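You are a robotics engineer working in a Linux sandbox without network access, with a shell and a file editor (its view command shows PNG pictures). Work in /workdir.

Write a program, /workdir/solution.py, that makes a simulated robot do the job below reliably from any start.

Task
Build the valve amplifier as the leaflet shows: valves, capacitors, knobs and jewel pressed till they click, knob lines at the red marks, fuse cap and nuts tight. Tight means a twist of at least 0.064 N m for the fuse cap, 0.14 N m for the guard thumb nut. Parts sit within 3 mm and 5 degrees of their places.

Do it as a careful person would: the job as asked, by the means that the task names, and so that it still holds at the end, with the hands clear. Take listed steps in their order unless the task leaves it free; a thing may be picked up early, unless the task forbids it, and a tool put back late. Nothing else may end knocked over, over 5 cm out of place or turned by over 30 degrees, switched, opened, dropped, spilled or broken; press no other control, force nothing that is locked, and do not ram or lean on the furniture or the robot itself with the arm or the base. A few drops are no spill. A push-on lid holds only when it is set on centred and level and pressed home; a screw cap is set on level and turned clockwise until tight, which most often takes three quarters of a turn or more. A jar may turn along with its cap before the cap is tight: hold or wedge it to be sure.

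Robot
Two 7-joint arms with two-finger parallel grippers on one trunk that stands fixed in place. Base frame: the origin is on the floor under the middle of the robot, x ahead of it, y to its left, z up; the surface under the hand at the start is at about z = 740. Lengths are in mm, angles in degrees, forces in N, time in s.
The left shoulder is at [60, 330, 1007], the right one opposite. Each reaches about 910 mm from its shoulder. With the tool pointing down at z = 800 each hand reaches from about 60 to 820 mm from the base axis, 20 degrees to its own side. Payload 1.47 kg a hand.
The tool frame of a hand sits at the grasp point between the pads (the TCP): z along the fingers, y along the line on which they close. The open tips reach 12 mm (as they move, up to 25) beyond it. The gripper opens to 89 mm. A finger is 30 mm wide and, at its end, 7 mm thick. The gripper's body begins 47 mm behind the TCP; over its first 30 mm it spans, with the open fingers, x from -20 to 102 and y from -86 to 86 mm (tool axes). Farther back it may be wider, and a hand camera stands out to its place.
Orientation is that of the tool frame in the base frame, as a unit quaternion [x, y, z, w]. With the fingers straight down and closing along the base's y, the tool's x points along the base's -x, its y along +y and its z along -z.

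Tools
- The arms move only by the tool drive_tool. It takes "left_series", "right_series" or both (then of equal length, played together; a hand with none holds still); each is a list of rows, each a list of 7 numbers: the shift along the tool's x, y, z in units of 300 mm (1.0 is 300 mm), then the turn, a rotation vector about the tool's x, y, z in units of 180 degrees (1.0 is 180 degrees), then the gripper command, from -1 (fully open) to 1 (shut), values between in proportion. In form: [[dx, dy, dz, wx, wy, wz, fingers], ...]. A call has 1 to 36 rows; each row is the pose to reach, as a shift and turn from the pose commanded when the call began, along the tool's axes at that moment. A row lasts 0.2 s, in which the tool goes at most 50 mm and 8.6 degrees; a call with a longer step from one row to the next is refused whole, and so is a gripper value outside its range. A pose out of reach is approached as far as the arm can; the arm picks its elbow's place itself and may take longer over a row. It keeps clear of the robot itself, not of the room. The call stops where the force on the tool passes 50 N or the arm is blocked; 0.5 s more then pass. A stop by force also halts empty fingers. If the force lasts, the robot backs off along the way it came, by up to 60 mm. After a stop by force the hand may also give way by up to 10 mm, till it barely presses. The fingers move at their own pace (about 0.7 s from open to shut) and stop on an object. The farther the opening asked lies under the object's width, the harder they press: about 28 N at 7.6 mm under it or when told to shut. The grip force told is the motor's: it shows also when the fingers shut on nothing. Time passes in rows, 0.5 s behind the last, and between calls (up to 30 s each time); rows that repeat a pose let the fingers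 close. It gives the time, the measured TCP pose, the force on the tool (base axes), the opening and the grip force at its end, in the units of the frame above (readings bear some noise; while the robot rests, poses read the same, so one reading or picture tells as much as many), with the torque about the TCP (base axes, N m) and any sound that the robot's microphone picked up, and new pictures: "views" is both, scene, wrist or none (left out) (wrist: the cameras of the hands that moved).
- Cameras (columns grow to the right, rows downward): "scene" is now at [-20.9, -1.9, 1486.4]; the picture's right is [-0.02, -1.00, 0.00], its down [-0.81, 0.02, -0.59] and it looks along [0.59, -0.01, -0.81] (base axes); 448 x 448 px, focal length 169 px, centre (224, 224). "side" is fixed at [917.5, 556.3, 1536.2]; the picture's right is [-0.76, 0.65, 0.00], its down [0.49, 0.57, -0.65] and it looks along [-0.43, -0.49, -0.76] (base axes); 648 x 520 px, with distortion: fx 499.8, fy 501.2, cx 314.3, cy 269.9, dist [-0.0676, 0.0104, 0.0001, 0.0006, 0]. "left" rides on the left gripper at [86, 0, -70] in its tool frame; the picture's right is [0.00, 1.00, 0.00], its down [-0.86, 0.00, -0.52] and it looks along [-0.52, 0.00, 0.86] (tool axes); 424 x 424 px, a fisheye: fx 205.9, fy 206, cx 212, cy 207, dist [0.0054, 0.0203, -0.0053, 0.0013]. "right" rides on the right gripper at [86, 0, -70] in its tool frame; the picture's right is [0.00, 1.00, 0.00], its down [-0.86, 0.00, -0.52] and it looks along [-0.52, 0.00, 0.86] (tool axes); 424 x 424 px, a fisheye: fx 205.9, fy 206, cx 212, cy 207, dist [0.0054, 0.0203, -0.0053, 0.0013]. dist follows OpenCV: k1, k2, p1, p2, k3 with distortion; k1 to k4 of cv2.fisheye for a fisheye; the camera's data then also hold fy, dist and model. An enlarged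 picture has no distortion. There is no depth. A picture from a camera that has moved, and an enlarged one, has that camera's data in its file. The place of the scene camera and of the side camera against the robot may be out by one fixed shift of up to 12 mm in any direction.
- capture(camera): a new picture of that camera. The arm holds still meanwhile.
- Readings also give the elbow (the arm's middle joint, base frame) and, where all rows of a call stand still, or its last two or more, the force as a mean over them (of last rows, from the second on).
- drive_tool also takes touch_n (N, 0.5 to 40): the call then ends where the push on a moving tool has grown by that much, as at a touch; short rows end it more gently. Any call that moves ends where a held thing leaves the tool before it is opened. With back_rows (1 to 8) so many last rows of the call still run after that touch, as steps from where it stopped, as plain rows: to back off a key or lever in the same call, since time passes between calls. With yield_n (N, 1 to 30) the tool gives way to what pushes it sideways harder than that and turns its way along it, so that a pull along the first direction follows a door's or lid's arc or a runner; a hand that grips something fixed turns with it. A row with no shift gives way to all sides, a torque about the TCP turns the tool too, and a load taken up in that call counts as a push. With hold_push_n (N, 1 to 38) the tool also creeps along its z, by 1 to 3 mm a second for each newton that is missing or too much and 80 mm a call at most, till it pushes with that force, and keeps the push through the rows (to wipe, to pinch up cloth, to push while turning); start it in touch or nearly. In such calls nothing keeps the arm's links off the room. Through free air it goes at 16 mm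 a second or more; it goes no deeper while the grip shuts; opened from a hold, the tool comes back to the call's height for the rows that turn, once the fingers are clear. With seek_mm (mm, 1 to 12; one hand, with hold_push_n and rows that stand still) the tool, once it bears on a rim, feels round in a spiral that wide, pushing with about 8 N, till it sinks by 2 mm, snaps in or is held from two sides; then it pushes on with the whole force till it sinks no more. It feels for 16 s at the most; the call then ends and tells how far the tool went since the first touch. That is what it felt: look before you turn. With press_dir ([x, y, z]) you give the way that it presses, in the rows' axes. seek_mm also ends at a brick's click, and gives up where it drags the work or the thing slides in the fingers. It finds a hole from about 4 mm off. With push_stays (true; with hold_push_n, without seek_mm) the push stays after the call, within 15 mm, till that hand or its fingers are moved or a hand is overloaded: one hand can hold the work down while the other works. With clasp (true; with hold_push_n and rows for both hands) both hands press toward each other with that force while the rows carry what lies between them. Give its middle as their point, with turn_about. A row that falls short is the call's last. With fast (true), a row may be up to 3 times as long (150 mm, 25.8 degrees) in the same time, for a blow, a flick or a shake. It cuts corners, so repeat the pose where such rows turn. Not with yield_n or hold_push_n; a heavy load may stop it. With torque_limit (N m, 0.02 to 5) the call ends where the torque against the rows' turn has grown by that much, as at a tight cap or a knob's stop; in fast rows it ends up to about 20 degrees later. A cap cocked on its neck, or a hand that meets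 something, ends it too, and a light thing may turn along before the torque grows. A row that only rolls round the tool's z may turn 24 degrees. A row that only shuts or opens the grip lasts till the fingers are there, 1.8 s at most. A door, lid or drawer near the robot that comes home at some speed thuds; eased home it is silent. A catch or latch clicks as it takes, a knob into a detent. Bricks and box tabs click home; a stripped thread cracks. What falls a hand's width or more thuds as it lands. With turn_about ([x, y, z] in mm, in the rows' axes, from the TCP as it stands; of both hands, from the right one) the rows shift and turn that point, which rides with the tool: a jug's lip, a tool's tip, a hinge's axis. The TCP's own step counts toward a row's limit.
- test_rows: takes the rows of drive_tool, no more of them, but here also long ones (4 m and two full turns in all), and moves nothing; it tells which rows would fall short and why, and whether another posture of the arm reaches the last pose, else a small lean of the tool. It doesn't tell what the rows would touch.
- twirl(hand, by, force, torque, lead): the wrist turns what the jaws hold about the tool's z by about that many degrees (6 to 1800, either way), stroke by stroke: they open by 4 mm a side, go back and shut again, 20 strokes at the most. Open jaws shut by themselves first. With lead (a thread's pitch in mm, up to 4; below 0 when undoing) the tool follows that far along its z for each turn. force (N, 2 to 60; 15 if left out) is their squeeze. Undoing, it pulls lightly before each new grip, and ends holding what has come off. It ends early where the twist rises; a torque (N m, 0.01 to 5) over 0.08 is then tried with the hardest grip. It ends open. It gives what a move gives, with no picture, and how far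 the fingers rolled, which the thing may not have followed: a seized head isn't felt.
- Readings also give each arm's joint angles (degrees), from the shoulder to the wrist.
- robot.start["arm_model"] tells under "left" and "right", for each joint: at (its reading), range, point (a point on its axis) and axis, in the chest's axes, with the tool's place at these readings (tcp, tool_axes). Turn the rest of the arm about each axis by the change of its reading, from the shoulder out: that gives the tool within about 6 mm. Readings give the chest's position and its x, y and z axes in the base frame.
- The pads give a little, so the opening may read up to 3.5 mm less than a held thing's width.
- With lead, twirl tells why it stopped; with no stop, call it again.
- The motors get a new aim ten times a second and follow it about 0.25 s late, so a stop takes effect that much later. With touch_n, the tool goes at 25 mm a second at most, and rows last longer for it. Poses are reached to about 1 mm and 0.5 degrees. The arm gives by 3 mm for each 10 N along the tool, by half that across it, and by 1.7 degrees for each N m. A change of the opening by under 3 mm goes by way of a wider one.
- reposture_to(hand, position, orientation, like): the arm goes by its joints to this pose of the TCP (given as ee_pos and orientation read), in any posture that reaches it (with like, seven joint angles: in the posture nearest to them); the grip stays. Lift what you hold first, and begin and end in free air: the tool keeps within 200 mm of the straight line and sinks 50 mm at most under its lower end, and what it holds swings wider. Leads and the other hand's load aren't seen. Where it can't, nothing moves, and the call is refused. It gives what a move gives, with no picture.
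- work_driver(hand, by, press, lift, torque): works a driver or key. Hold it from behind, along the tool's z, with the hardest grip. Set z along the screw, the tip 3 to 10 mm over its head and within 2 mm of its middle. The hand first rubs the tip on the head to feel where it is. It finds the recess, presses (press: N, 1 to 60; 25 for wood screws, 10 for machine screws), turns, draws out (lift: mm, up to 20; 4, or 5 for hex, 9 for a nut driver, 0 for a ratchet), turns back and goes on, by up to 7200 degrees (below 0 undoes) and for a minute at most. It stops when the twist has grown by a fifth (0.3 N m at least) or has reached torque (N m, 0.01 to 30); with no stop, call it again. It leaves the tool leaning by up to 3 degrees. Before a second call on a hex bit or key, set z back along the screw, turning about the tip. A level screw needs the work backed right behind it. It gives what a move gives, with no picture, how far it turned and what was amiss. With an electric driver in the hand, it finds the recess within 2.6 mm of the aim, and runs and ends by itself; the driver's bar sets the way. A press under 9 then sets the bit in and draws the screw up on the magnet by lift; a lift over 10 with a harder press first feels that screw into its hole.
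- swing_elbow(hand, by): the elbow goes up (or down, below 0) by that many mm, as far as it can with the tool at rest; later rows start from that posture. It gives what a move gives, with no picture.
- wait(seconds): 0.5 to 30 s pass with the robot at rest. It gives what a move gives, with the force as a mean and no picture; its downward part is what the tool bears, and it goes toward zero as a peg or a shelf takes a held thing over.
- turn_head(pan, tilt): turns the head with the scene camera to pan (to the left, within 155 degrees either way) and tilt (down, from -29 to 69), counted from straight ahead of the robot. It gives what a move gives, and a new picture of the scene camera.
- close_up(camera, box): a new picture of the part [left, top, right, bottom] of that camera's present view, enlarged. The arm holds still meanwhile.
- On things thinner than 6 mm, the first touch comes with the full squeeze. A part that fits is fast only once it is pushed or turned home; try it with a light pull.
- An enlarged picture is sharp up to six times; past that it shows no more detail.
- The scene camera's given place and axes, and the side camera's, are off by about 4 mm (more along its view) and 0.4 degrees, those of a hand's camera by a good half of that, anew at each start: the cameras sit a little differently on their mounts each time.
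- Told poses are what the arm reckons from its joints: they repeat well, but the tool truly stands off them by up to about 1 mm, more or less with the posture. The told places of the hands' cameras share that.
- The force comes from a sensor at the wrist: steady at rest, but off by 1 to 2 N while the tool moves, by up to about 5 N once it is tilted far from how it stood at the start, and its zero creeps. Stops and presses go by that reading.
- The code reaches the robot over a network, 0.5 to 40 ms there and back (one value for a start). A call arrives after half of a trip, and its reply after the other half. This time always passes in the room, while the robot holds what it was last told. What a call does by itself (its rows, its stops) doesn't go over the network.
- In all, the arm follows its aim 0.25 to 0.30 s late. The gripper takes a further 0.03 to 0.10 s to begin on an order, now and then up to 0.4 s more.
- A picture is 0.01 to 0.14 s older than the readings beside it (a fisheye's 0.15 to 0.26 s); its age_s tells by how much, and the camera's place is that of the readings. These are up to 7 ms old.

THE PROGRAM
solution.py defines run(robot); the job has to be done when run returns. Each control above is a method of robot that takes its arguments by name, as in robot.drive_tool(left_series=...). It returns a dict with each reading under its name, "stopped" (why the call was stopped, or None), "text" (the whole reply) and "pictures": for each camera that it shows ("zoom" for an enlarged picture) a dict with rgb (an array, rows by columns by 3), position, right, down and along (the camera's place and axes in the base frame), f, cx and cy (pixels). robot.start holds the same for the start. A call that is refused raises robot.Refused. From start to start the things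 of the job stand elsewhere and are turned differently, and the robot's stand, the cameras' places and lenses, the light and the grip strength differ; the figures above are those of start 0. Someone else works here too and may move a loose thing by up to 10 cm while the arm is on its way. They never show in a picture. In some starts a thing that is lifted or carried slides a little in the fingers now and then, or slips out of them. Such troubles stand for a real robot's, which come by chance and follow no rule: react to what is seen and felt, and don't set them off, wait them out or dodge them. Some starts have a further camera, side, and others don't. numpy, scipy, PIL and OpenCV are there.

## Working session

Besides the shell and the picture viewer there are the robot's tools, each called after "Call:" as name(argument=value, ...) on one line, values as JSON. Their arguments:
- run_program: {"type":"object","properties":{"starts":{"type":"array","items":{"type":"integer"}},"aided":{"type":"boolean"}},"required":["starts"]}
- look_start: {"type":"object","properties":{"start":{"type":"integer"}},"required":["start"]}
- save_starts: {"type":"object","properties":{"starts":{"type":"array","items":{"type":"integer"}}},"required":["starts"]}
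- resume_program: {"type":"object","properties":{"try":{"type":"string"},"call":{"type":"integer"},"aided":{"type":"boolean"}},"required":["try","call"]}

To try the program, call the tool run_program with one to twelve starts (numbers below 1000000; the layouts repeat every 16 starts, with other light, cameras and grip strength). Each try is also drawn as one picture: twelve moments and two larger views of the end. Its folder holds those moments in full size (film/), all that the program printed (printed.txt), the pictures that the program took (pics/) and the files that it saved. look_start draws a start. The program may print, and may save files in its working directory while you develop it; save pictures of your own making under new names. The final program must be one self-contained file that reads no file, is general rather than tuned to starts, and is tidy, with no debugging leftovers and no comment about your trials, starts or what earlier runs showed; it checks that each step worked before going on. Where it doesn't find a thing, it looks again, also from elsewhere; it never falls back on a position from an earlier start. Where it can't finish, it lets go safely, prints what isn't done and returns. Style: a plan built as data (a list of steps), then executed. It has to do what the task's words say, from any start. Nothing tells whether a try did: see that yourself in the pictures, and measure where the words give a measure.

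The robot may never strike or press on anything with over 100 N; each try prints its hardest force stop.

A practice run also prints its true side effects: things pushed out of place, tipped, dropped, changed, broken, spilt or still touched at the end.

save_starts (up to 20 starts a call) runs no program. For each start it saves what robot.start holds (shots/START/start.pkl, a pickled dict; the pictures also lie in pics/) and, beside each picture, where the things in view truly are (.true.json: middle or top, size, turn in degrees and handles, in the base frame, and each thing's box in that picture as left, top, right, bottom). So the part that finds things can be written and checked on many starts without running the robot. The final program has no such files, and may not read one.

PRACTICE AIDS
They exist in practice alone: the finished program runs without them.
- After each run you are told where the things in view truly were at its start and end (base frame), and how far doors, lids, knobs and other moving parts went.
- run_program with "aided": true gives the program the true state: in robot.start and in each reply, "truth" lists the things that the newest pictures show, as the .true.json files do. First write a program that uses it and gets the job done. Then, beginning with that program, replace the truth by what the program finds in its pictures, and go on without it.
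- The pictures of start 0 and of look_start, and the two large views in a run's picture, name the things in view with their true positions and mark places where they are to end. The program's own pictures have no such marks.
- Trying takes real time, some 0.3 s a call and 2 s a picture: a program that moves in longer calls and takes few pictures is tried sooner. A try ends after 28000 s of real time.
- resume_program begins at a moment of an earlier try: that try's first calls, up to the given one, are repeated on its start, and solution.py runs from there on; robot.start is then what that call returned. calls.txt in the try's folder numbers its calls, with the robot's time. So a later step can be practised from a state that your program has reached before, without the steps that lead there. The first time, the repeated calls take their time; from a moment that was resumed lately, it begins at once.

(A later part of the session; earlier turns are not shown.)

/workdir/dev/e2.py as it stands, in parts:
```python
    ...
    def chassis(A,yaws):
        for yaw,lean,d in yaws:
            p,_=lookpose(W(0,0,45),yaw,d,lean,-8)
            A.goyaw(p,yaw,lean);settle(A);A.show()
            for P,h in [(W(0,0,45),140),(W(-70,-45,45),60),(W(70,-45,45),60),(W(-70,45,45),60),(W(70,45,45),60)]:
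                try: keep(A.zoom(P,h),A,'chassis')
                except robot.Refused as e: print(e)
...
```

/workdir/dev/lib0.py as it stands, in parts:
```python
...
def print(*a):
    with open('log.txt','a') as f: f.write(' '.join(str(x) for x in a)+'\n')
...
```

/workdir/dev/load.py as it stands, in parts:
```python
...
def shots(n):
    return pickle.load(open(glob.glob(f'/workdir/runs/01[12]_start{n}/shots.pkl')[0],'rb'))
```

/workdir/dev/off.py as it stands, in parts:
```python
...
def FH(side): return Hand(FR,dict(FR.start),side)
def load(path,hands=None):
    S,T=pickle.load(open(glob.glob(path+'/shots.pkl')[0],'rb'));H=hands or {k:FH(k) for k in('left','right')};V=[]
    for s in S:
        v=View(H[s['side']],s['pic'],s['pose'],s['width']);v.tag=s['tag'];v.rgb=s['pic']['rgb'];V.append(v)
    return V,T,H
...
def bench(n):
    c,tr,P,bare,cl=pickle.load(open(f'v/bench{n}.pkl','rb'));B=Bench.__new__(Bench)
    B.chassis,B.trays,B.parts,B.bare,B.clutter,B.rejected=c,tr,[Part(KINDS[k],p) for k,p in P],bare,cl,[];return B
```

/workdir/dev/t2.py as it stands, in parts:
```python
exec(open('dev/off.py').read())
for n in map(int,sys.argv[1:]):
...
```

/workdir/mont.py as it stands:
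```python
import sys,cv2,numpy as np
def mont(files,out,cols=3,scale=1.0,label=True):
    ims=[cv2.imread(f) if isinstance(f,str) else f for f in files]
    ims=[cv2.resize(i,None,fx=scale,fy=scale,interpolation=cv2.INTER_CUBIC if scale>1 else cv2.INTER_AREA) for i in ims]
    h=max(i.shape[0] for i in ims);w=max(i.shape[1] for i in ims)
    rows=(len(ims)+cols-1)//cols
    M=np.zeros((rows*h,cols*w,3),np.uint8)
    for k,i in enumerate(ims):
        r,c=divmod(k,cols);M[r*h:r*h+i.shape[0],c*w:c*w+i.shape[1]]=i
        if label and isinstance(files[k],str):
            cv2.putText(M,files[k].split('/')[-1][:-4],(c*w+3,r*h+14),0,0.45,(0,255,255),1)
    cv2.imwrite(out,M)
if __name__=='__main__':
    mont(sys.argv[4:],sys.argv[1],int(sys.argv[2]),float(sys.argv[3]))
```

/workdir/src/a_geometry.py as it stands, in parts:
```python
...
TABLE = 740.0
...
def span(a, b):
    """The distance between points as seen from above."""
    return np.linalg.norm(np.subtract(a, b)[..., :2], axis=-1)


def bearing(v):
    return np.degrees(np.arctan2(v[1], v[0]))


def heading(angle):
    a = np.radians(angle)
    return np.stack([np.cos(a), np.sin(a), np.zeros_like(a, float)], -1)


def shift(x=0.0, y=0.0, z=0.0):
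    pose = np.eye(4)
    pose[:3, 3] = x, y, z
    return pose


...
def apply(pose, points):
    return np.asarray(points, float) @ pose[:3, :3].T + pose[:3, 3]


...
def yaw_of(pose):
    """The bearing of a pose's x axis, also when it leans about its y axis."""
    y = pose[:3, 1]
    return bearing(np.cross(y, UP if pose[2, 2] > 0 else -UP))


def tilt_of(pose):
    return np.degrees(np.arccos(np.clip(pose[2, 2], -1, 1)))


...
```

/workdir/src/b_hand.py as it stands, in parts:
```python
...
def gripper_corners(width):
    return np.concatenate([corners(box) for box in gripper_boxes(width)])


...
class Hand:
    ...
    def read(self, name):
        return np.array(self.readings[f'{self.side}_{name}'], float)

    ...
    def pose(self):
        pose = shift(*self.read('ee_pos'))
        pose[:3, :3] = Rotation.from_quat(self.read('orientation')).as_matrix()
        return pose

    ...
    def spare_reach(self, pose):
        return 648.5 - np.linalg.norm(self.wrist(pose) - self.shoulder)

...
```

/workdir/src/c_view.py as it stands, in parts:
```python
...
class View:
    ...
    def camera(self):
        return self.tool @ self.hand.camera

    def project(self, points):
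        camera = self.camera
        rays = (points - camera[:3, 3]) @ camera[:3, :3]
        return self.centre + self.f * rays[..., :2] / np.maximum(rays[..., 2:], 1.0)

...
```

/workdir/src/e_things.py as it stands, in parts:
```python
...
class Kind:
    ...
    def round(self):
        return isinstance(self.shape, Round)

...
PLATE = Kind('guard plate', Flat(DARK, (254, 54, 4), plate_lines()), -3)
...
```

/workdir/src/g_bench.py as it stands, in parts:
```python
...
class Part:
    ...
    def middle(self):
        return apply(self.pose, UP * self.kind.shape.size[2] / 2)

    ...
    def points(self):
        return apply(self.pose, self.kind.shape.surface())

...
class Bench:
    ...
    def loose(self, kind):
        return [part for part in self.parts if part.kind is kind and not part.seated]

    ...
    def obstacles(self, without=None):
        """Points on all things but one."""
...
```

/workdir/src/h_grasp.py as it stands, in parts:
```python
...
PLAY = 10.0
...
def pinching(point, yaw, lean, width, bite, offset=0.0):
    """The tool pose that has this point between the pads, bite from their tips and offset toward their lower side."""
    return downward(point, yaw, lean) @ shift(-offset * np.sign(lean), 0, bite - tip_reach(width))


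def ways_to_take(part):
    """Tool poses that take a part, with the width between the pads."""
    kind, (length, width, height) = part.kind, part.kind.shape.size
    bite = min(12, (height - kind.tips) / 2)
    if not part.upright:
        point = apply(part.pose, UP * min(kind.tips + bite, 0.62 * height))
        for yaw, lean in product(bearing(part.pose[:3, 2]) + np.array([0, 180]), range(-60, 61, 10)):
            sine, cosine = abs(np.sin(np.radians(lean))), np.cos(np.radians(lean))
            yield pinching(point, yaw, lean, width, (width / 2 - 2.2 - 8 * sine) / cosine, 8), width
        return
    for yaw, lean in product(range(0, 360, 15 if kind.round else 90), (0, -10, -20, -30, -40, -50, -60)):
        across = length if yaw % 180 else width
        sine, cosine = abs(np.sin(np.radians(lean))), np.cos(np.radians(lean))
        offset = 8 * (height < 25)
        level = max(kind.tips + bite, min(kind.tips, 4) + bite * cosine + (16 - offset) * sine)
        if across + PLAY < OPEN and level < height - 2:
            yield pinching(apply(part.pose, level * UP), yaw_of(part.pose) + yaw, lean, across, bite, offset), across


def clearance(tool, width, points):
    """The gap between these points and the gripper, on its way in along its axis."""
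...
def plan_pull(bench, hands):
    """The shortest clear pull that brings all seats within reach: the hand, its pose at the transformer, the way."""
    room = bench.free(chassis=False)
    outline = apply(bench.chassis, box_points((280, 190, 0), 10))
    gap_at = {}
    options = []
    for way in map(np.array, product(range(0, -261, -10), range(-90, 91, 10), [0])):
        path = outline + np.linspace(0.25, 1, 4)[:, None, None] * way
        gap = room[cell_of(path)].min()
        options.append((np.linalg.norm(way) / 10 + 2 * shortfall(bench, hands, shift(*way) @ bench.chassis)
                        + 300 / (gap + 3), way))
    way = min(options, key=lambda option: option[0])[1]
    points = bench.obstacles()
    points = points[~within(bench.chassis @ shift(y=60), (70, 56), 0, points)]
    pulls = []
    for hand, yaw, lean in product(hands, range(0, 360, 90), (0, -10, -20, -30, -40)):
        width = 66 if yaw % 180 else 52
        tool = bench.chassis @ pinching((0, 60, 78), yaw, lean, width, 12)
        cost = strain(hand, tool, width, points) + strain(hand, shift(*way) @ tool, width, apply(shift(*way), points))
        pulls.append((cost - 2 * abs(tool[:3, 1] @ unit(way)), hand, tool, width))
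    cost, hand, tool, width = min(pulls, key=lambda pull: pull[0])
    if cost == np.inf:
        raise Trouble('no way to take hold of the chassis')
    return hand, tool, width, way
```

```bash
cd /workdir; ls runs/015_start0 | head -30; awk '/STATE 15/,/STATE 16/' runs/015_start0/log.txt | cut -c1-190 | sed -n '25,100p'
```

```text
calls.txt
film
film.png
log.txt
pics
printed.txt
shots
solution.py
state10.pkl
state11.pkl
state12.pkl
state13.pkl
state14.pkl
state15.pkl
state16.pkl
state8.pkl
state9.pkl
state99.pkl
chassis [-0.27 -0.46  0.  ] 0.01 support 0.62
   #732 912.6 l drive 3  p[387.8 -92.8 922.6] F[-0.1  0.3  0.6] M[-0.03 -0.02  0.03] w20.0 q7=17 
aligned [-0.49  0.53 -0.16] [ 0.24 -0.01 -0.26]
   sink 152.8 [0. 0. 0.]
   #733 913.5 l drive 2  p[387.9 -92.9 921.3] F[-0.1  0.4  0.5] M[-0.04 -0.02  0.05] w20.0 q7=17 
   sink 151.5 [ 0.   0.1 -0.1]
   #734 914.5 l drive 2  p[387.9 -92.7 919.2] F[-0.3  0.2  0.5] M[-0.02 -0.05  0.04] w20.0 q7=17 
   sink 149.4 [-0.2 -0.1 -0.1]
   #735 915.5 l drive 2  p[387.9 -93.  918.1] F[0.1 0.4 0.7] M[-0.03  0.01  0.03] w20.0 q7=17 
   sink 148.3 [0.2 0.1 0.1]
   sink 148.3 [0.2 0.1 0.1]
   #736 916.7 l drive 4 {'touch_n': 4} p[387.9 -93.2 914.3] F[0.1 0.1 0.9] M[-0.04  0.02  0.04] w20.0 q7=17 stopped in row 4 (left hand): the force on the tool changed by as much as was aske
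   sink 144.5 [ 0.2 -0.2  0.3]
   #737 917.7 l drive 2  p[387.9 -93.2 914.3] F[-0.4  1.   3.1] M[-0.04  0.03  0.04] w20.0 q7=17 
   sink 144.5 [-0.3  0.7  2.5]
   #738 918.7 l drive 2  p[387.9 -93.2 914.2] F[-1.5  2.2  6.6] M[0.04 0.05 0.05] w20.0 q7=17 
   sink 144.4 [-1.4  1.9  6. ]
entered [ 0.44 -0.09  6.44]
room 60 60
   #739 920.0 l drive 4  p[387.9 -93.3 914.2] F[-1.3  2.1  6.5] M[0.04 0.06 0.06] w20.0 q7=7 
twist 10 0.01 144.4 [-1.3  2.1  6.5]
   #740 921.4 l drive 4  p[387.8 -93.4 914.2] F[-1.6  1.8  6.4] M[0.03 0.05 0.06] w20.0 q7=-2 
twist 20 0.01 144.4 [-1.6  1.8  6.4]
   #741 922.8 l drive 4  p[387.7 -93.4 914.2] F[-1.4  1.9  6.4] M[0.02 0.11 0.05] w20.0 q7=-12 
twist 30 0.0 144.4 [-1.4  1.9  6.4]
   #742 924.1 l drive 4  p[387.6 -93.5 914.1] F[-1.5  2.1  6.2] M[0.   0.07 0.05] w20.0 q7=-22 
twist 40 0.0 144.3 [-1.5  2.1  6.2]
   #743 925.5 l drive 4  p[387.5 -93.5 914.1] F[-1.4  2.3  6.2] M[-0.02  0.05  0.05] w20.0 q7=-31 
twist 50 0.0 144.3 [-1.4  2.3  6.2]
   #744 926.9 l drive 4  p[387.5 -93.5 914. ] F[-1.5  2.   6. ] M[0.03 0.03 0.06] w20.0 q7=-41 
twist 60 0.01 144.2 [-1.5  2.   6. ]
   #745 928.5 l drive 2  p[387.5 -93.5 914.1] F[-0.1  0.5  0.7] M[-0.07 -0.01  0.05] w28.0 q7=-41 
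   #746 930.2 l drive 6  p[387.3 -93.7 911.4] F[-0.8 -0.1  1. ] M[ 0.   -0.08  0.04] w28.0 q7=76 
   #747 931.4 l drive 2  p[387.8 -92.8 911.1] F[0.1 2.6 1.3] M[0.   0.   0.05] w20.0 q7=75 
   #748 932.7 l drive 4  p[387.8 -92.7 911. ] F[0.4 0.7 0.4] M[-0.03  0.03  0.05] w20.0 q7=66 
twist 70 0.0 141.2 [0.4 0.7 0.4]
   #749 934.1 l drive 4  p[387.8 -92.8 911. ] F[0.1 0.1 0.5] M[-0.02 -0.03  0.03] w20.0 q7=56 
twist 80 -0.02 141.2 [0.1 0.1 0.5]
   #750 935.5 l drive 4  p[387.8 -92.9 911. ] F[0.4 0.6 0.5] M[-0.07  0.    0.04] w20.0 q7=47 
twist 90 -0.01 141.2 [0.4 0.6 0.5]
   #751 936.8 l drive 4  p[387.7 -93.  911. ] F[0.  0.  0.8] M[-0.03  0.    0.03] w20.0 q7=37 
twist 100 -0.02 141.2 [0.  0.  0.8]
   #752 938.2 l drive 4  p[387.7 -93.  910.9] F[-0.3  0.3  0.7] M[-0.1   0.04  0.04] w20.0 q7=27 
twist 110 -0.01 141.1 [-0.3  0.3  0.7]
   #753 939.5 l drive 4  p[387.7 -93.  910.9] F[0.1 0.6 0.7] M[-0.1   0.03  0.03] w20.0 q7=18 
twist 120 -0.02 141.1 [0.1 0.6 0.7]
   #754 940.9 l drive 4  p[387.7 -93.1 910.9] F[0.3 0.8 0.6] M[-0.07  0.02  0.04] w20.0 q7=8 
twist 130 -0.01 141.1 [0.3 0.8 0.6]
   #755 942.3 l drive 4  p[387.6 -93.1 910.8] F[0.  0.4 0.6] M[-0.04  0.01  0.03] w20.0 q7=-2 
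twist 140 -0.02 141.0 [0.  0.4 0.6]
   #756 943.6 l drive 4  p[387.6 -93.2 910.8] F[-0.1  0.2  0.8] M[-0.05  0.03  0.03] w20.0 q7=-11 
twist 150 -0.02 141.0 [-0.1  0.2  0.8]
   #757 945.0 l drive 4  p[387.6 -93.2 910.8] F[-0.2  0.4  0.3] M[-0.07 -0.03  0.05] w20.0 q7=-21 
twist 160 0.0 141.0 [-0.2  0.4  0.3]
   #758 946.4 l drive 4  p[387.5 -93.2 910.7] F[0.  0.7 0.7] M[-0.08  0.03  0.02] w20.0 q7=-31 
twist 170 -0.03 140.9 [0.  0.7 0.7]
   #759 947.7 l drive 4  p[387.5 -93.2 910.7] F[-0.3  0.7  0.5] M[-0.09 -0.04  0.04] w20.0 q7=-41 
twist 180 -0.01 140.9 [-0.3  0.7  0.5]
   #760 948.9 l drive 2  p[387.5 -93.2 910.7] F[0.  0.4 0.3] M[-0.05  0.    0.04] w28.0 q7=-41 
   #761 950.6 l drive 6  p[387.6 -93.1 911.1] F[-0.2  0.3  0.1] M[-0.05 -0.03  0.03] w28.0 q7=75 
   #762 951.8 l drive 2  p[387.8 -92.6 911.2] F[-0.6  1.1  1. ] M[-0.04  0.02  0.05] w20.0 q7=75 
   #763 953.2 l drive 4  p[387.8 -92.7 911.2] F[0.2 0.3 0.5] M[-0.07  0.05  0.03] w20.0 q7=66 
twist 190 -0.02 141.4 [0.2 0.3 0.5]
   #764 954.5 l drive 4  p[387.8 -92.8 911.2] F[-0.1  0.4  0.4] M[-0.06  0.    0.05] w20.0 q7=56 
twist 200 0.0 141.4 [-0.1  0.4  0.4]
   #765 955.9 l drive 4  p[387.8 -92.9 911.1] F[0.6 0.4 0.5] M[-0.05  0.03  0.03] w20.0 q7=47 
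twist 210 -0.02 141.3 [0.6 0.4 0.5]
   #766 957.2 l drive 4  p[387.8 -93.  911.1] F[0.2 0.3 0.3] M[-0.06  0.02  0.02] w20.0 q7=37 
twist 220 -0.03 141.3 [0.2 0.3 0.3]
   #767 958.6 l drive 4  p[387.8 -93.  911.1] F[-0.3  0.1  0.4] M[-0.08  0.02  0.05] w20.0 q7=27 
twist 230 0.0 141.3 [-0.3  0.1  0.4]
   #768 960.0 l drive 4  p[387.9 -93.1 911. ] F[ 0.1 -0.1  0.6] M[-0.02 -0.04  0.03] w20.0 q7=18 
twist 240 -0.02 141.2 [ 0.1 -0.1  0.6]
   #769 961.3 l drive 4  p[387.8 -93.1 911. ] F[0.4 0.5 0.6] M[-0.06  0.03  0.04] w20.0 q7=8 
twist 250 -0.01 141.2 [0.4 0.5 0.6]
   #770 962.7 l drive 4  p[387.7 -93.2 910.9] F[-0.1  0.5  0.4] M[-0.07 -0.01  0.02] w20.0 q7=-1 
```

```bash
cd /workdir
cat tools_dump.py | head -20; python3 - <<'E'
exec(open('dev/off.py').read())
for n in range(16,32):
    B=bench(n);T=pickle.load(open(glob.glob(f'runs/01[12]_start{n}/shots.pkl')[0],'rb'))[1]
    o=f'L{n-16} ch {B.chassis[:2,3].round()} {yaw_of(B.chassis):.0f} trays '+' '.join(f'{t[:2,3].round()}/{yaw_of(t):.0f}' for t in B.trays)
    for p in B.parts:
        sh=np.array([60,330*np.sign(p.middle[1]),0]);d=span(p.middle,sh)
        if not p.upright or d>690 or p.kind is PLATE: o+=f'\n     {p.kind.name} {p.middle.round()} d{d:.0f} az{bearing(p.middle-sh):.0f} '+(f'yaw {yaw_of(p.pose):.0f}' if p.upright else f'LYING {bearing(p.pose[:3,2]):.0f}')
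    print(o)
E
```

```text
import json,glob,pickle,numpy as np
for s in range(16):
    d=pickle.load(open(f'shots/{s}/start.pkl','rb'))
    things={}
    for f in sorted(glob.glob(f'shots/{s}/pics/*.true.json')):
        for t in json.load(open(f))['things']:
            things[(t['name'],tuple(t['centre']))]=t
    print('== start',s, list(d['pictures'].keys()), d['left_ee_pos'], d['right_ee_pos'])
    for k,t in sorted(things.items()):
        print('  ',t['name'],t['centre'],t['size'],t['yaw'],t['tilt'],t['foot_top_z'],{a:b for a,b in t.items() if a not in('name','centre','size','yaw','tilt','foot_top_z','box')})
L0 ch [479. -26.] 29 trays [620. 288.]/90 [ 594. -333.]/3
     guard plate [700. 288. 757.] d641 az-4 yaw 90
     large valve [ 811. -310.  776.] d752 az2 yaw 108
L1 ch [544.  19.] -90 trays [569. 335.]/90 [ 570. -296.]/-1
     guard plate [649. 335. 757.] d589 az0 yaw 90
     transformer cover [777. 317. 765.] d717 az-1 yaw 86
     large valve [ 765. -290.  776.] d706 az3 yaw 43
     small valve [ 443. -372.  751.] d385 az-6 LYING -90
L2 ch [627. -78.] 31 trays [668. 236.]/90 [ 664. -380.]/95
     guard plate [748. 236. 757.] d694 az-8 yaw 90
     capacitor [ 742. -444.  774.] d691 az-9 yaw 0
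     large valve [ 756. -321.  782.] d696 az1 yaw 6
L3 ch [ 588. -118.] 10 trays [635. 201.]/-86 [ 619. -431.]/0
     guard plate [715. 207. 757.] d666 az-11 yaw 94
     capacitor [ 777. -461.  767.] d729 az-10 yaw 0
L4 ch [560. -19.] -26 trays [723. 286.]/90 [ 724. -338.]/-177
     guard plate [803. 285. 757.] d744 az-3 yaw 90
     capacitor [ 899. -408.  768.] d843 az-5 yaw 0
     large valve [798. -97. 776.] d774 az18 yaw 133
     large valve [ 941. -310.  776.] d881 az1 yaw -87
L5 ch [697. -75.] 8 trays [741. 236.]/-88 [ 710. -375.]/180
     guard plate [821. 239. 757.] d766 az-7 yaw 92
     capacitor [ 814. -464.  773.] d766 az-10 yaw 0
     sleeve [744. 151. 788.] d707 az-15 yaw -0
     sleeve [742. 211. 788.] d692 az-10 yaw 0
     large valve [ 862. -288.  776.] d804 az3 yaw -93
     large valve [ 891. -382.  776.] d833 az-4 yaw -147
L6 ch [557. -33.] -67 trays [620. 287.]/90 [ 620. -330.]/-0
     guard plate [700. 286. 757.] d642 az-4 yaw 90
     capacitor [ 765. -403.  768.] d709 az-6 yaw -0
     large valve [ 736. -170.  776.] d695 az13 yaw -49
     large valve [ 783. -309.  754.] d724 az2 LYING 25
L7 ch [558. -41.] 179 trays [689. 288.]/90 [ 684. -349.]/3
     guard plate [768. 287. 757.] d710 az-3 yaw 90
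     large valve [ 799. -126.  776.] d766 az15 yaw -82
     large valve [ 756. -345.  782.] d696 az-1 yaw 143
     capacitor [ 842. -402.  752.] d785 az-5 LYING 6
L8 ch [495.  29.] -161 trays [620. 334.]/90 [ 620. -281.]/0
     guard plate [700. 335. 757.] d640 az0 yaw -90
     large valve [ 768. -287.  776.] d710 az3 yaw -120
L9 ch [424. -34.] -135 trays [569. 285.]/90 [ 570. -332.]/-180
     guard plate [649. 284. 757.] d591 az-4 yaw 90
     capacitor [ 774. -432.  768.] d721 az-8 yaw 0
     large valve [ 793. -340.  776.] d733 az-1 yaw -128
L10 ch [607. -12.] 163 trays [673. 312.]/93 [ 653. -349.]/80
     guard plate [752. 315. 757.] d692 az-1 yaw 93
     large valve [ 783. -180.  776.] d738 az12 yaw 6
     large valve [ 876. -315.  776.] d816 az1 yaw 48
L11 ch [669. 100.] 174 trays [769. 377.]/92 [ 755. -216.]/87
     guard plate [849. 379. 757.] d790 az4 yaw 92
     transformer cover [743. 458. 771.] d695 az11 yaw 64
     capacitor [ 839. -263.  774.] d782 az5 yaw -0
     capacitor [ 752. -266.  774.] d695 az5 yaw -0
     sleeve [772. 291. 788.] d713 az-3 yaw -0
     sleeve [770. 351. 788.] d710 az2 yaw 0
     large valve [ 915. -166.  776.] d870 az11 yaw 90
     large valve [ 831. -148.  782.] d792 az13 yaw -159
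     small valve [ 736. -120.  774.] d708 az17 yaw 147
     small valve [ 755. -216.  773.] d704 az9 yaw -129
L12 ch [591.   1.] 158 trays [670. 335.]/90 [ 651. -280.]/-1
     guard plate [750. 335. 757.] d690 az0 yaw -90
     thumb nut [809. 501. 747.] d769 az13 yaw 0
     large valve [ 802. -124.  776.] d770 az16 yaw -126
     capacitor [ 888. -337.  752.] d828 az-0 LYING -15
     capacitor [ 689. -374.  758.] d631 az-4 LYING -9
     large valve [ 820. -284.  754.] d761 az3 LYING 11
L13 ch [625.  84.] -94 trays [674. 421.]/-87 [ 643. -247.]/84
     guard plate [754. 425. 757.] d701 az8 yaw 93
     capacitor [ 842. -330.  767.] d782 az0 yaw 0
     large valve [ 830. -184.  776.] d784 az11 yaw 149
     large valve [ 873. -241.  776.] d818 az6 yaw -126
     small valve [786. -32. 767.] d785 az22 yaw 46
     capacitor [ 662. -282.  758.] d604 az5 LYING 59
L14 ch [ 541. -127.] -8 trays [687. 169.]/85 [ 657. -407.]/87
     guard plate [766. 161. 757.] d726 az-13 yaw 85
     capacitor [ 825. -461.  768.] d776 az-10 yaw 0
     large valve [ 816. -386.  776.] d758 az-4 yaw -177
     large valve [ 879. -425.  776.] d824 az-7 yaw 65
L15 ch [437.  -1.] -167 trays [573. 288.]/90 [ 558. -319.]/87
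     guard plate [653. 287. 757.] d595 az-4 yaw 90
     capacitor [ 766. -426.  767.] d712 az-8 yaw 0
     large valve [ 762. -375.  776.] d704 az-4 yaw -177
```

```bash
cd /workdir; cat > dev/t7.py <<'E'
exec(open('dev/off.py').read())
H=[FH('right'),FH('left')]
def why(hand,tool,width,points,lift=30.):
    reach, roll = min(hand.spare_reach(tool), hand.spare_reach(shift(z=lift) @ tool)), abs(hand.roll(tool))
    lowest = apply(tool, gripper_corners(width))[:, 2].min()
    gap = clearance(tool, width + PLAY, points[points[:, 2] > lowest - 1.5])
    lean = 180 - tilt_of(tool)
    sideways = lean * (1 - heading(bearing(tool[:3, 3] - hand.shoulder)) @ heading(bearing(tool[:3, 2])))
    return f'lean {lean:.0f} dir {bearing(tool[:3,2]):.0f} reach {reach:.0f} roll {roll:.0f} low {lowest-TABLE:.1f} gap {gap:.1f} side {sideways:.0f}',reach,roll
n,x,y=map(int,sys.argv[1:4]);B=bench(n+16);p=min(B.parts,key=lambda p:span(p.middle,(x,y,0)));h=H[int(y>0)]
pts=B.obstacles(without=p);pts=pts[span(pts,p.middle)<280];print(p.kind.name,p.middle)
for tool,w in ways_to_take(p):
    s,r,ro=why(h,tool,w,pts)
    if r>-15 and ro<160: print(s)
E
python3 dev/t7.py 4 941 -310; python3 dev/t7.py 6 783 -309;python3 dev/t7.py 13 662 -282; python3 dev/t7.py 12 888 -337;  python3 dev/t7.py 2 691 405 | head -20
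```

```text
large valve [ 941.05 -309.79  776.02]
lean 50 dir -27 reach -13 roll 128 low 0.5 gap -5.3 side 6
lean 60 dir -27 reach -3 roll 114 low -21.7 gap -11.1 side 7
lean 50 dir -12 reach 0 roll 152 low 0.5 gap -3.2 side 1
lean 60 dir -12 reach 7 roll 139 low -21.7 gap -9.8 side 2
lean 50 dir 18 reach -2 roll 145 low 0.5 gap -3.5 side 2
lean 60 dir 18 reach 6 roll 131 low -21.7 gap -10.7 side 3
lean 60 dir 33 reach -8 roll 110 low -21.7 gap -12.2 side 9
large valve [ 783.35 -309.3   754.06]
lean 0 dir -65 reach 2 roll 23 low 2.3 gap 14.7 side 0
lean 10 dir 25 reach 50 roll 25 low -0.5 gap 8.0 side 1
lean 20 dir 25 reach 86 roll 28 low -3.2 gap 7.9 side 2
lean 30 dir 25 reach 116 roll 33 low -5.7 gap 1.3 side 2
lean 40 dir 25 reach 138 roll 40 low -8.0 gap -3.6 side 3
lean 50 dir 25 reach 150 roll 51 low -10.0 gap -7.7 side 4
lean 60 dir 25 reach 155 roll 69 low -11.6 gap -21.0 side 5
lean 60 dir 25 reach 155 roll 111 low -47.6 gap -21.0 side 5
lean 50 dir 25 reach 150 roll 129 low -23.6 gap -10.6 side 4
lean 40 dir 25 reach 138 roll 140 low -8.0 gap -7.5 side 3
lean 30 dir 25 reach 116 roll 147 low -5.7 gap -5.4 side 2
lean 20 dir 25 reach 86 roll 152 low -3.2 gap 1.3 side 2
lean 10 dir 25 reach 50 roll 155 low -0.5 gap 8.0 side 1
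lean 0 dir 115 reach 2 roll 157 low 2.3 gap 14.7 side 0
capacitor [ 661.95 -282.35  758.38]
lean 40 dir -121 reach -6 roll 48 low -2.1 gap -6.9 side 64
lean 30 dir -121 reach 25 roll 48 low 0.2 gap -11.6 side 48
lean 20 dir -121 reach 56 roll 49 low 2.7 gap -9.4 side 32
lean 10 dir -121 reach 86 roll 51 low 5.4 gap -7.7 side 16
lean 0 dir -31 reach 119 roll 54 low 8.2 gap -2.6 side 0
lean 10 dir 59 reach 149 roll 59 low 5.4 gap 1.0 side 4
lean 20 dir 59 reach 171 roll 64 low 2.7 gap -1.3 side 9
lean 30 dir 59 reach 187 roll 71 low 0.2 gap -2.8 side 13
lean 40 dir 59 reach 198 roll 78 low -2.1 gap -2.8 side 17
lean 50 dir 59 reach 202 roll 87 low -4.1 gap -2.8 side 22
lean 60 dir 59 reach 201 roll 96 low -5.7 gap -3.8 side 26
lean 60 dir 59 reach 201 roll 84 low -41.6 gap -3.8 side 26
lean 50 dir 59 reach 202 roll 93 low -17.6 gap -2.8 side 22
lean 40 dir 59 reach 198 roll 102 low -2.1 gap -2.8 side 17
lean 30 dir 59 reach 187 roll 109 low 0.2 gap -2.8 side 13
lean 20 dir 59 reach 171 roll 116 low 2.7 gap -1.3 side 9
lean 10 dir 59 reach 149 roll 121 low 5.4 gap 1.0 side 4
lean 0 dir 149 reach 119 roll 126 low 8.2 gap -2.6 side 0
lean 10 dir -121 reach 86 roll 129 low 5.4 gap -7.7 side 16
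lean 20 dir -121 reach 56 roll 131 low 2.7 gap -9.4 side 32
lean 30 dir -121 reach 25 roll 132 low 0.2 gap -11.6 side 48
lean 40 dir -121 reach -6 roll 132 low -2.1 gap -6.9 side 64
capacitor [ 887.92 -336.83  752.39]
lean 20 dir -15 reach -13 roll 17 low -3.3 gap 11.8 side 1
lean 30 dir -15 reach 19 roll 20 low -5.8 gap 7.4 side 1
lean 40 dir -15 reach 43 roll 24 low -8.1 gap 2.6 side 1
lean 50 dir -15 reach 56 roll 33 low -10.1 gap -0.6 side 2
lean 60 dir -15 reach 60 roll 49 low -11.7 gap -6.0 side 2
lean 60 dir -15 reach 60 roll 131 low -47.6 gap -12.3 side 2
lean 50 dir -15 reach 56 roll 147 low -23.6 gap -10.8 side 2
lean 40 dir -15 reach 43 roll 156 low -8.1 gap -0.6 side 1
thumb nut [690.86 405.1  747.01]
lean 0 dir -90 reach 88 roll 7 low 5.0 gap -16.1 side 0
lean 10 dir 180 reach 32 roll 6 low 1.2 gap -2.5 side 20
lean 0 dir -75 reach 88 roll 8 low 5.0 gap -22.7 side 0
lean 10 dir -165 reach 32 roll 8 low 1.2 gap -11.1 side 20
lean 0 dir -60 reach 88 roll 23 low 5.0 gap -19.3 side 0
lean 10 dir -150 reach 36 roll 22 low 1.2 gap -20.3 side 19
lean 20 dir -150 reach -9 roll 21 low -1.5 gap -18.3 side 38
lean 0 dir -45 reach 88 roll 38 low 5.0 gap -15.4 side 0
lean 10 dir -135 reach 43 roll 36 low 1.2 gap -29.3 side 18
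lean 20 dir -135 reach 4 roll 35 low -1.5 gap -38.1 side 36
lean 0 dir -30 reach 88 roll 53 low 5.0 gap -12.6 side 0
lean 10 dir -120 reach 53 roll 50 low 1.2 gap -33.9 side 16
lean 20 dir -120 reach 22 roll 48 low -1.5 gap -44.4 side 32
lean 30 dir -120 reach -9 roll 48 low -4.0 gap -43.5 side 48
lean 0 dir -15 reach 88 roll 68 low 5.0 gap -12.9 side 0
lean 10 dir -105 reach 66 roll 64 low 1.2 gap -34.3 side 14
lean 20 dir -105 reach 44 roll 62 low -1.5 gap -44.3 side 28
lean 30 dir -105 reach 21 roll 60 low -4.0 gap -42.5 side 42
lean 0 dir -0 reach 88 roll 83 low 5.0 gap -12.1 side 0
```

```bash
cd /workdir; sed -i 's/shift(-offset \* np.sign(lean), 0, bite/shift(offset * np.sign(lean), 0, bite/; s/(0, -10, -20, -30, -40, -50, -60)/range(-20, 71, 10)/; s/(0, -10, -20, -30, -40))/range(0, 41, 10))/' src/h_grasp.py
(python3 dev/t6.py 16 17 18 19 20 21 22 23 > v/p1.txt &  python3 dev/t6.py 24 25 26 27 28 29 30 31 > v/p2.txt; wait); cat v/p1.txt v/p2.txt
python3 - <<'E'
exec(open('dev/off.py').read())
ims=[]
for n in (27,21,18,28):
    V,T,H=load(f'runs/01[12]_start{n}');B=bench(n);p=B.loose(PLATE)[0].middle-(40,0,0)
    v=min([v for v in V if v.hand.side=='left'],key=lambda v:np.linalg.norm(v.project(p)-v.centre)+span(v.camera[:3,3],p))
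    ims.append(cv2.resize(np.clip(v.rgb[:,:,::-1]*1.3,0,255).astype(np.uint8),(640,640)))
cv2.imwrite('v/a.png',np.vstack([np.hstack(ims[:2]),np.hstack(ims[2:])]))
print([t for t in T if 'tray' in t['name'] or 'leaf' in t['name']],[t['name'] for t in T])
E
```

```text
16 ch [479. -26.] 29 short 0
     c:4 c:4 tc:6 sv:5 lv:5 lv:L10/17 sv:7 f:4 fc:X5 j:6 k:13 k:7 s:5 s:6 gp:L10/28 tn:5 tn:6 4s
17 ch [544.  19.] -90 short 0
     c:6 c:4 tc:L10/9 sv:L40/41>X5 lv:7 lv:8 sv:10 f:4 fc:5 j:6 k:7 k:7 s:5 s:6 gp:L10/28 tn:5 tn:5 6s
18 ch [627. -78.] 31 short 102 pull [-150  -30] l w66 lean0 rest 0 gap 33
     c:4 c:4 tc:X6 sv:6 lv:6 lv:6 sv:7 f:5 fc:6 j:L10/12 k:L10/12 k:7 s:6 s:6 gp:25 tn:5 tn:L20/14>X5 7s
19 ch [ 588. -118.] 10 short 108 pull [-130   20] r w66 lean0 rest 0 gap 39
     c:4 c:L10/7 tc:6 sv:5 lv:7 lv:6 sv:7 f:X4 fc:X4 j:8 k:L20/17 k:L10/21 s:5 s:6 gp:25 tn:5 tn:5 6s
20 ch [560. -19.] -26 short 47 pull [-30  50] r w66 lean0 rest 0 gap 33
     c:4 c:L40/13>X4 tc:6 sv:5 lv:L20/14 lv:FAIL[ 941. -310.] sv:7 f:4 fc:5 j:L10/10 k:7 k:6 s:6 s:7 gp:FAIL[803. 285.] tn:5 tn:5 7s
21 ch [697. -75.] 8 short 173 pull [-190   30] r w66 lean0 rest 1 gap 24
     c:4 c:L20/14 tc:7 sv:4 lv:L20/24 lv:L30/12>5 sv:7 f:5 fc:7 j:6 k:13 k:L10/18 s:6 s:L10/8 gp:FAIL[821. 239.] tn:5 tn:L20/17>X5 8s
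22 ch [557. -33.] -67 short 35 pull [-60   0] l w52 lean0 rest 0 gap 15
     c:7 c:5 tc:6 sv:5 lv:8 lv:L10/14>L40/14>6 sv:8 f:4 fc:5 j:6 k:7 k:L10/12 s:5 s:6 gp:L10/27 tn:12 tn:5 8s
23 ch [558. -41.] 179 short 35 pull [-40  20] r w66 lean0 rest 0 gap 55
     c:4 c:L20/19>L40/15>4 tc:X6 sv:6 lv:8 lv:L20/16 sv:8 f:4 fc:5 j:7 k:L10/13 k:5 s:6 s:5 gp:29 tn:5 tn:5 7s
24 ch [495.  29.] -161 short 0
     c:4 c:4 tc:6 sv:5 lv:L10/10 lv:10 sv:8 f:4 fc:5 j:11 k:9 k:6 s:5 s:5 gp:L10/28 tn:5 tn:17 4s
25 ch [424. -34.] -135 short 0
     c:4 c:L10/8 tc:6 sv:4 lv:9 lv:L10/19 sv:11 f:4 fc:25 j:6 k:5 k:7 s:5 s:5 gp:L10/27 tn:5 tn:5 5s
26 ch [607. -12.] 163 short 75 pull [-80  30] r w66 lean0 rest 0 gap 58
     c:4 c:4 tc:6 sv:5 lv:L10/14 lv:L30/11>7 sv:8 f:4 fc:25 j:7 k:6 k:7 s:6 s:5 gp:26 tn:5 tn:5 7s
27 ch [669. 100.] 174 short 160 pull [-130  -70] l w66 lean0 rest 14 gap 12
     c:5 c:L20/14 tc:7 sv:6 lv:L20/9>7 lv:L50/16>X8 sv:9 f:5 fc:6 j:L10/12 k:L10/12 k:L10/22 s:8 s:L10/8 gp:FAIL[849. 379.] tn:5 tn:5 9s
28 ch [591.   1.] 158 short 59 pull [-60  20] r w66 lean0 rest 0 gap 45
     c:FAIL[ 689. -374.] c:L30/25>L30/15>4 tc:6 sv:5 lv:L20/25 lv:L20/18>L40/14>6 sv:7 f:4 fc:14 j:8 k:L10/15 k:6 s:7 s:5 gp:25 tn:5 tn:L20/9>5 11s
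29 ch [625.  84.] -94 short 93 pull [-120  -10] l w52 lean0 rest 0 gap 52
     c:FAIL[ 662. -282.] c:L20/15 tc:6 sv:6 lv:L20/20 lv:L30/11>X6 sv:L20/9>X9 f:4 fc:5 j:7 k:5 k:6 s:5 s:6 gp:27 tn:5 tn:5 10s
30 ch [ 541. -127.] -8 short 87 pull [-80  50] r w66 lean0 rest 0 gap 30
     c:4 c:L20/15 tc:6 sv:6 lv:L20/32 lv:L30/11>9 sv:8 f:X4 fc:6 j:6 k:L10/17 k:7 s:6 s:7 gp:FAIL[766. 161.] tn:5 tn:11 8s
31 ch [437.  -1.] -167 short 0
     c:4 c:6 tc:6 sv:5 lv:8 lv:8 sv:9 f:4 fc:5 j:6 k:11 k:6 s:5 s:5 gp:L10/26 tn:5 tn:5 5s
[] ['amplifier chassis', 'guard plate', 'transformer cover', 'fuse', 'spacer sleeve', 'spacer sleeve', 'fuse cap', 'guard thumb nut', 'guard thumb nut', 'large valve', 'small valve', 'capacitor', 'pointer knob', 'large valve', 'small valve', 'capacitor']
```

View /workdir/v/a.png

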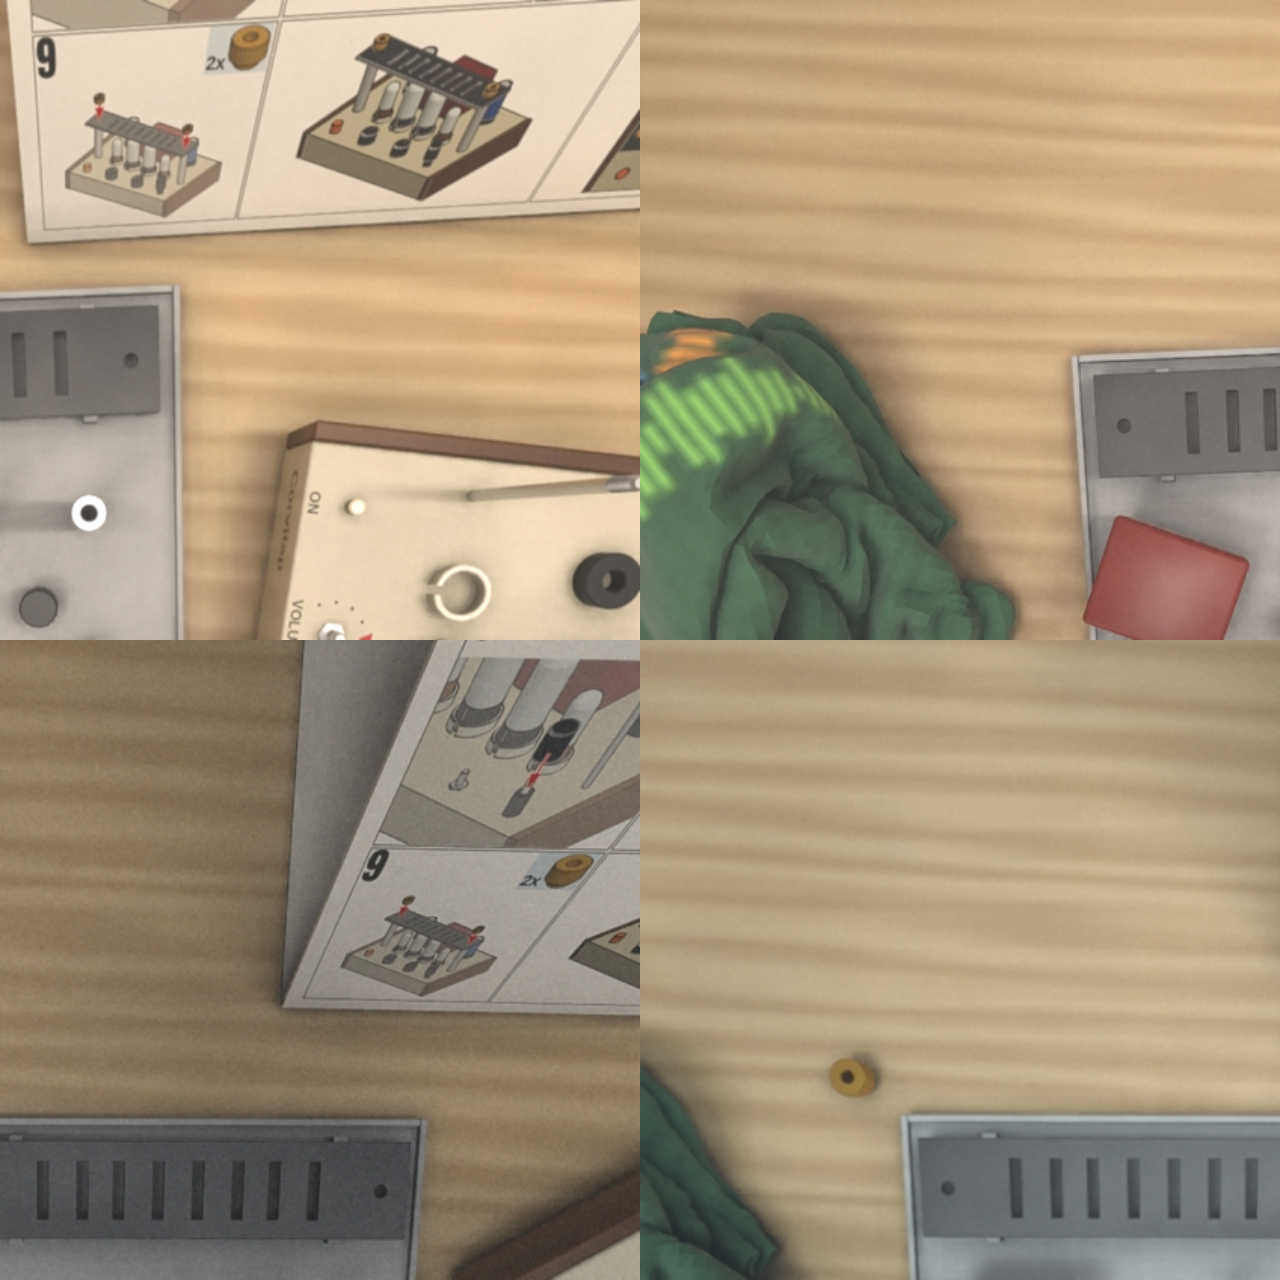

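```bash
cd /workdir; python3 dev/t7.py 4 941 -310; python3 dev/t7.py 12 689 -374 | awk '$2<45';python3 dev/t7.py 13 662 -282| awk '$2<45'
python3 - <<'E'
exec(open('dev/off.py').read())
ims=[]
for n,p in ((20,(941,-310,750)),(28,(689,-374,750)),(29,(662,-282,750)),(17,(443,-372,750))):
    V,T,H=load(f'runs/01[12]_start{n}');B=bench(n);p=np.array(p,float)
    v=min([v for v in V if v.hand.side=='right'],key=lambda v:np.linalg.norm(v.project(p)-v.centre)+span(v.camera[:3,3],p))
    ims.append(cv2.resize(np.clip(v.rgb[:,:,::-1]*1.3,0,255).astype(np.uint8),(500,500)))
cv2.imwrite('v/a.png',np.vstack([np.hstack(ims[:2]),np.hstack(ims[2:])]))
E
```

```text
large valve [ 941.05 -309.79  776.02]
lean 50 dir -27 reach -13 roll 52 low 14.1 gap -5.3 side 6
lean 60 dir -27 reach -3 roll 66 low 14.3 gap -5.1 side 7
lean 70 dir -27 reach 1 roll 84 low 10.9 gap -5.1 side 9
lean 50 dir -12 reach 0 roll 28 low 14.1 gap -3.2 side 1
lean 60 dir -12 reach 7 roll 41 low 14.3 gap -3.2 side 2
lean 70 dir -12 reach 7 roll 70 low 10.9 gap -3.2 side 2
lean 40 dir 3 reach -13 roll 3 low 14.6 gap -2.4 side 0
lean 50 dir 3 reach 3 roll 4 low 14.1 gap -2.4 side 0
lean 60 dir 3 reach 8 roll 7 low 14.3 gap -2.7 side 0
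lean 70 dir 3 reach 1 roll 19 low 10.9 gap -12.7 side 0
lean 50 dir 18 reach -2 roll 35 low 14.1 gap -1.5 side 2
lean 60 dir 18 reach 6 roll 49 low 14.3 gap 0.5 side 3
lean 70 dir 18 reach 8 roll 75 low 10.9 gap -5.0 side 3
lean 60 dir 33 reach -8 roll 70 low 14.3 gap -1.2 side 9
lean 70 dir 33 reach -4 roll 85 low 10.9 gap -5.2 side 11
lean 20 dir 171 reach 4 roll 5 low 8.2 gap -2.9 side 40
lean 10 dir 171 reach 53 roll 5 low 8.2 gap -2.9 side 20
lean 0 dir -99 reach 92 roll 5 low 8.2 gap -3.5 side 0
lean 10 dir -9 reach 130 roll 6 low 8.2 gap -2.5 side 0
lean 20 dir -9 reach 171 roll 7 low 8.2 gap -2.4 side 0
lean 30 dir -9 reach 206 roll 8 low 8.2 gap -2.2 side 0
lean 40 dir -9 reach 231 roll 10 low 8.2 gap -2.3 side 0
lean 40 dir -121 reach 3 roll 49 low 8.2 gap -9.6 side 64
lean 30 dir -121 reach 34 roll 49 low 8.2 gap -7.7 side 48
lean 20 dir -121 reach 65 roll 50 low 8.2 gap -6.3 side 32
lean 10 dir -121 reach 96 roll 52 low 8.2 gap -2.1 side 16
lean 0 dir -31 reach 119 roll 54 low 8.2 gap -2.6 side 0
lean 10 dir 59 reach 141 roll 58 low 8.2 gap -4.8 side 4
lean 20 dir 59 reach 164 roll 63 low 8.2 gap -4.6 side 8
lean 30 dir 59 reach 182 roll 69 low 8.2 gap -2.1 side 13
lean 40 dir 59 reach 194 roll 77 low 8.2 gap -1.0 side 17
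lean 40 dir 59 reach 194 roll 103 low 8.2 gap -1.0 side 17
lean 30 dir 59 reach 182 roll 111 low 8.2 gap -2.1 side 13
lean 20 dir 59 reach 164 roll 117 low 8.2 gap -4.6 side 8
lean 10 dir 59 reach 141 roll 122 low 8.2 gap -4.8 side 4
lean 0 dir 149 reach 119 roll 126 low 8.2 gap -2.6 side 0
lean 10 dir -121 reach 96 roll 128 low 8.2 gap -2.1 side 16
lean 20 dir -121 reach 65 roll 130 low 8.2 gap -6.3 side 32
lean 30 dir -121 reach 34 roll 131 low 8.2 gap -7.7 side 48
lean 40 dir -121 reach 3 roll 131 low 8.2 gap -9.6 side 64
```

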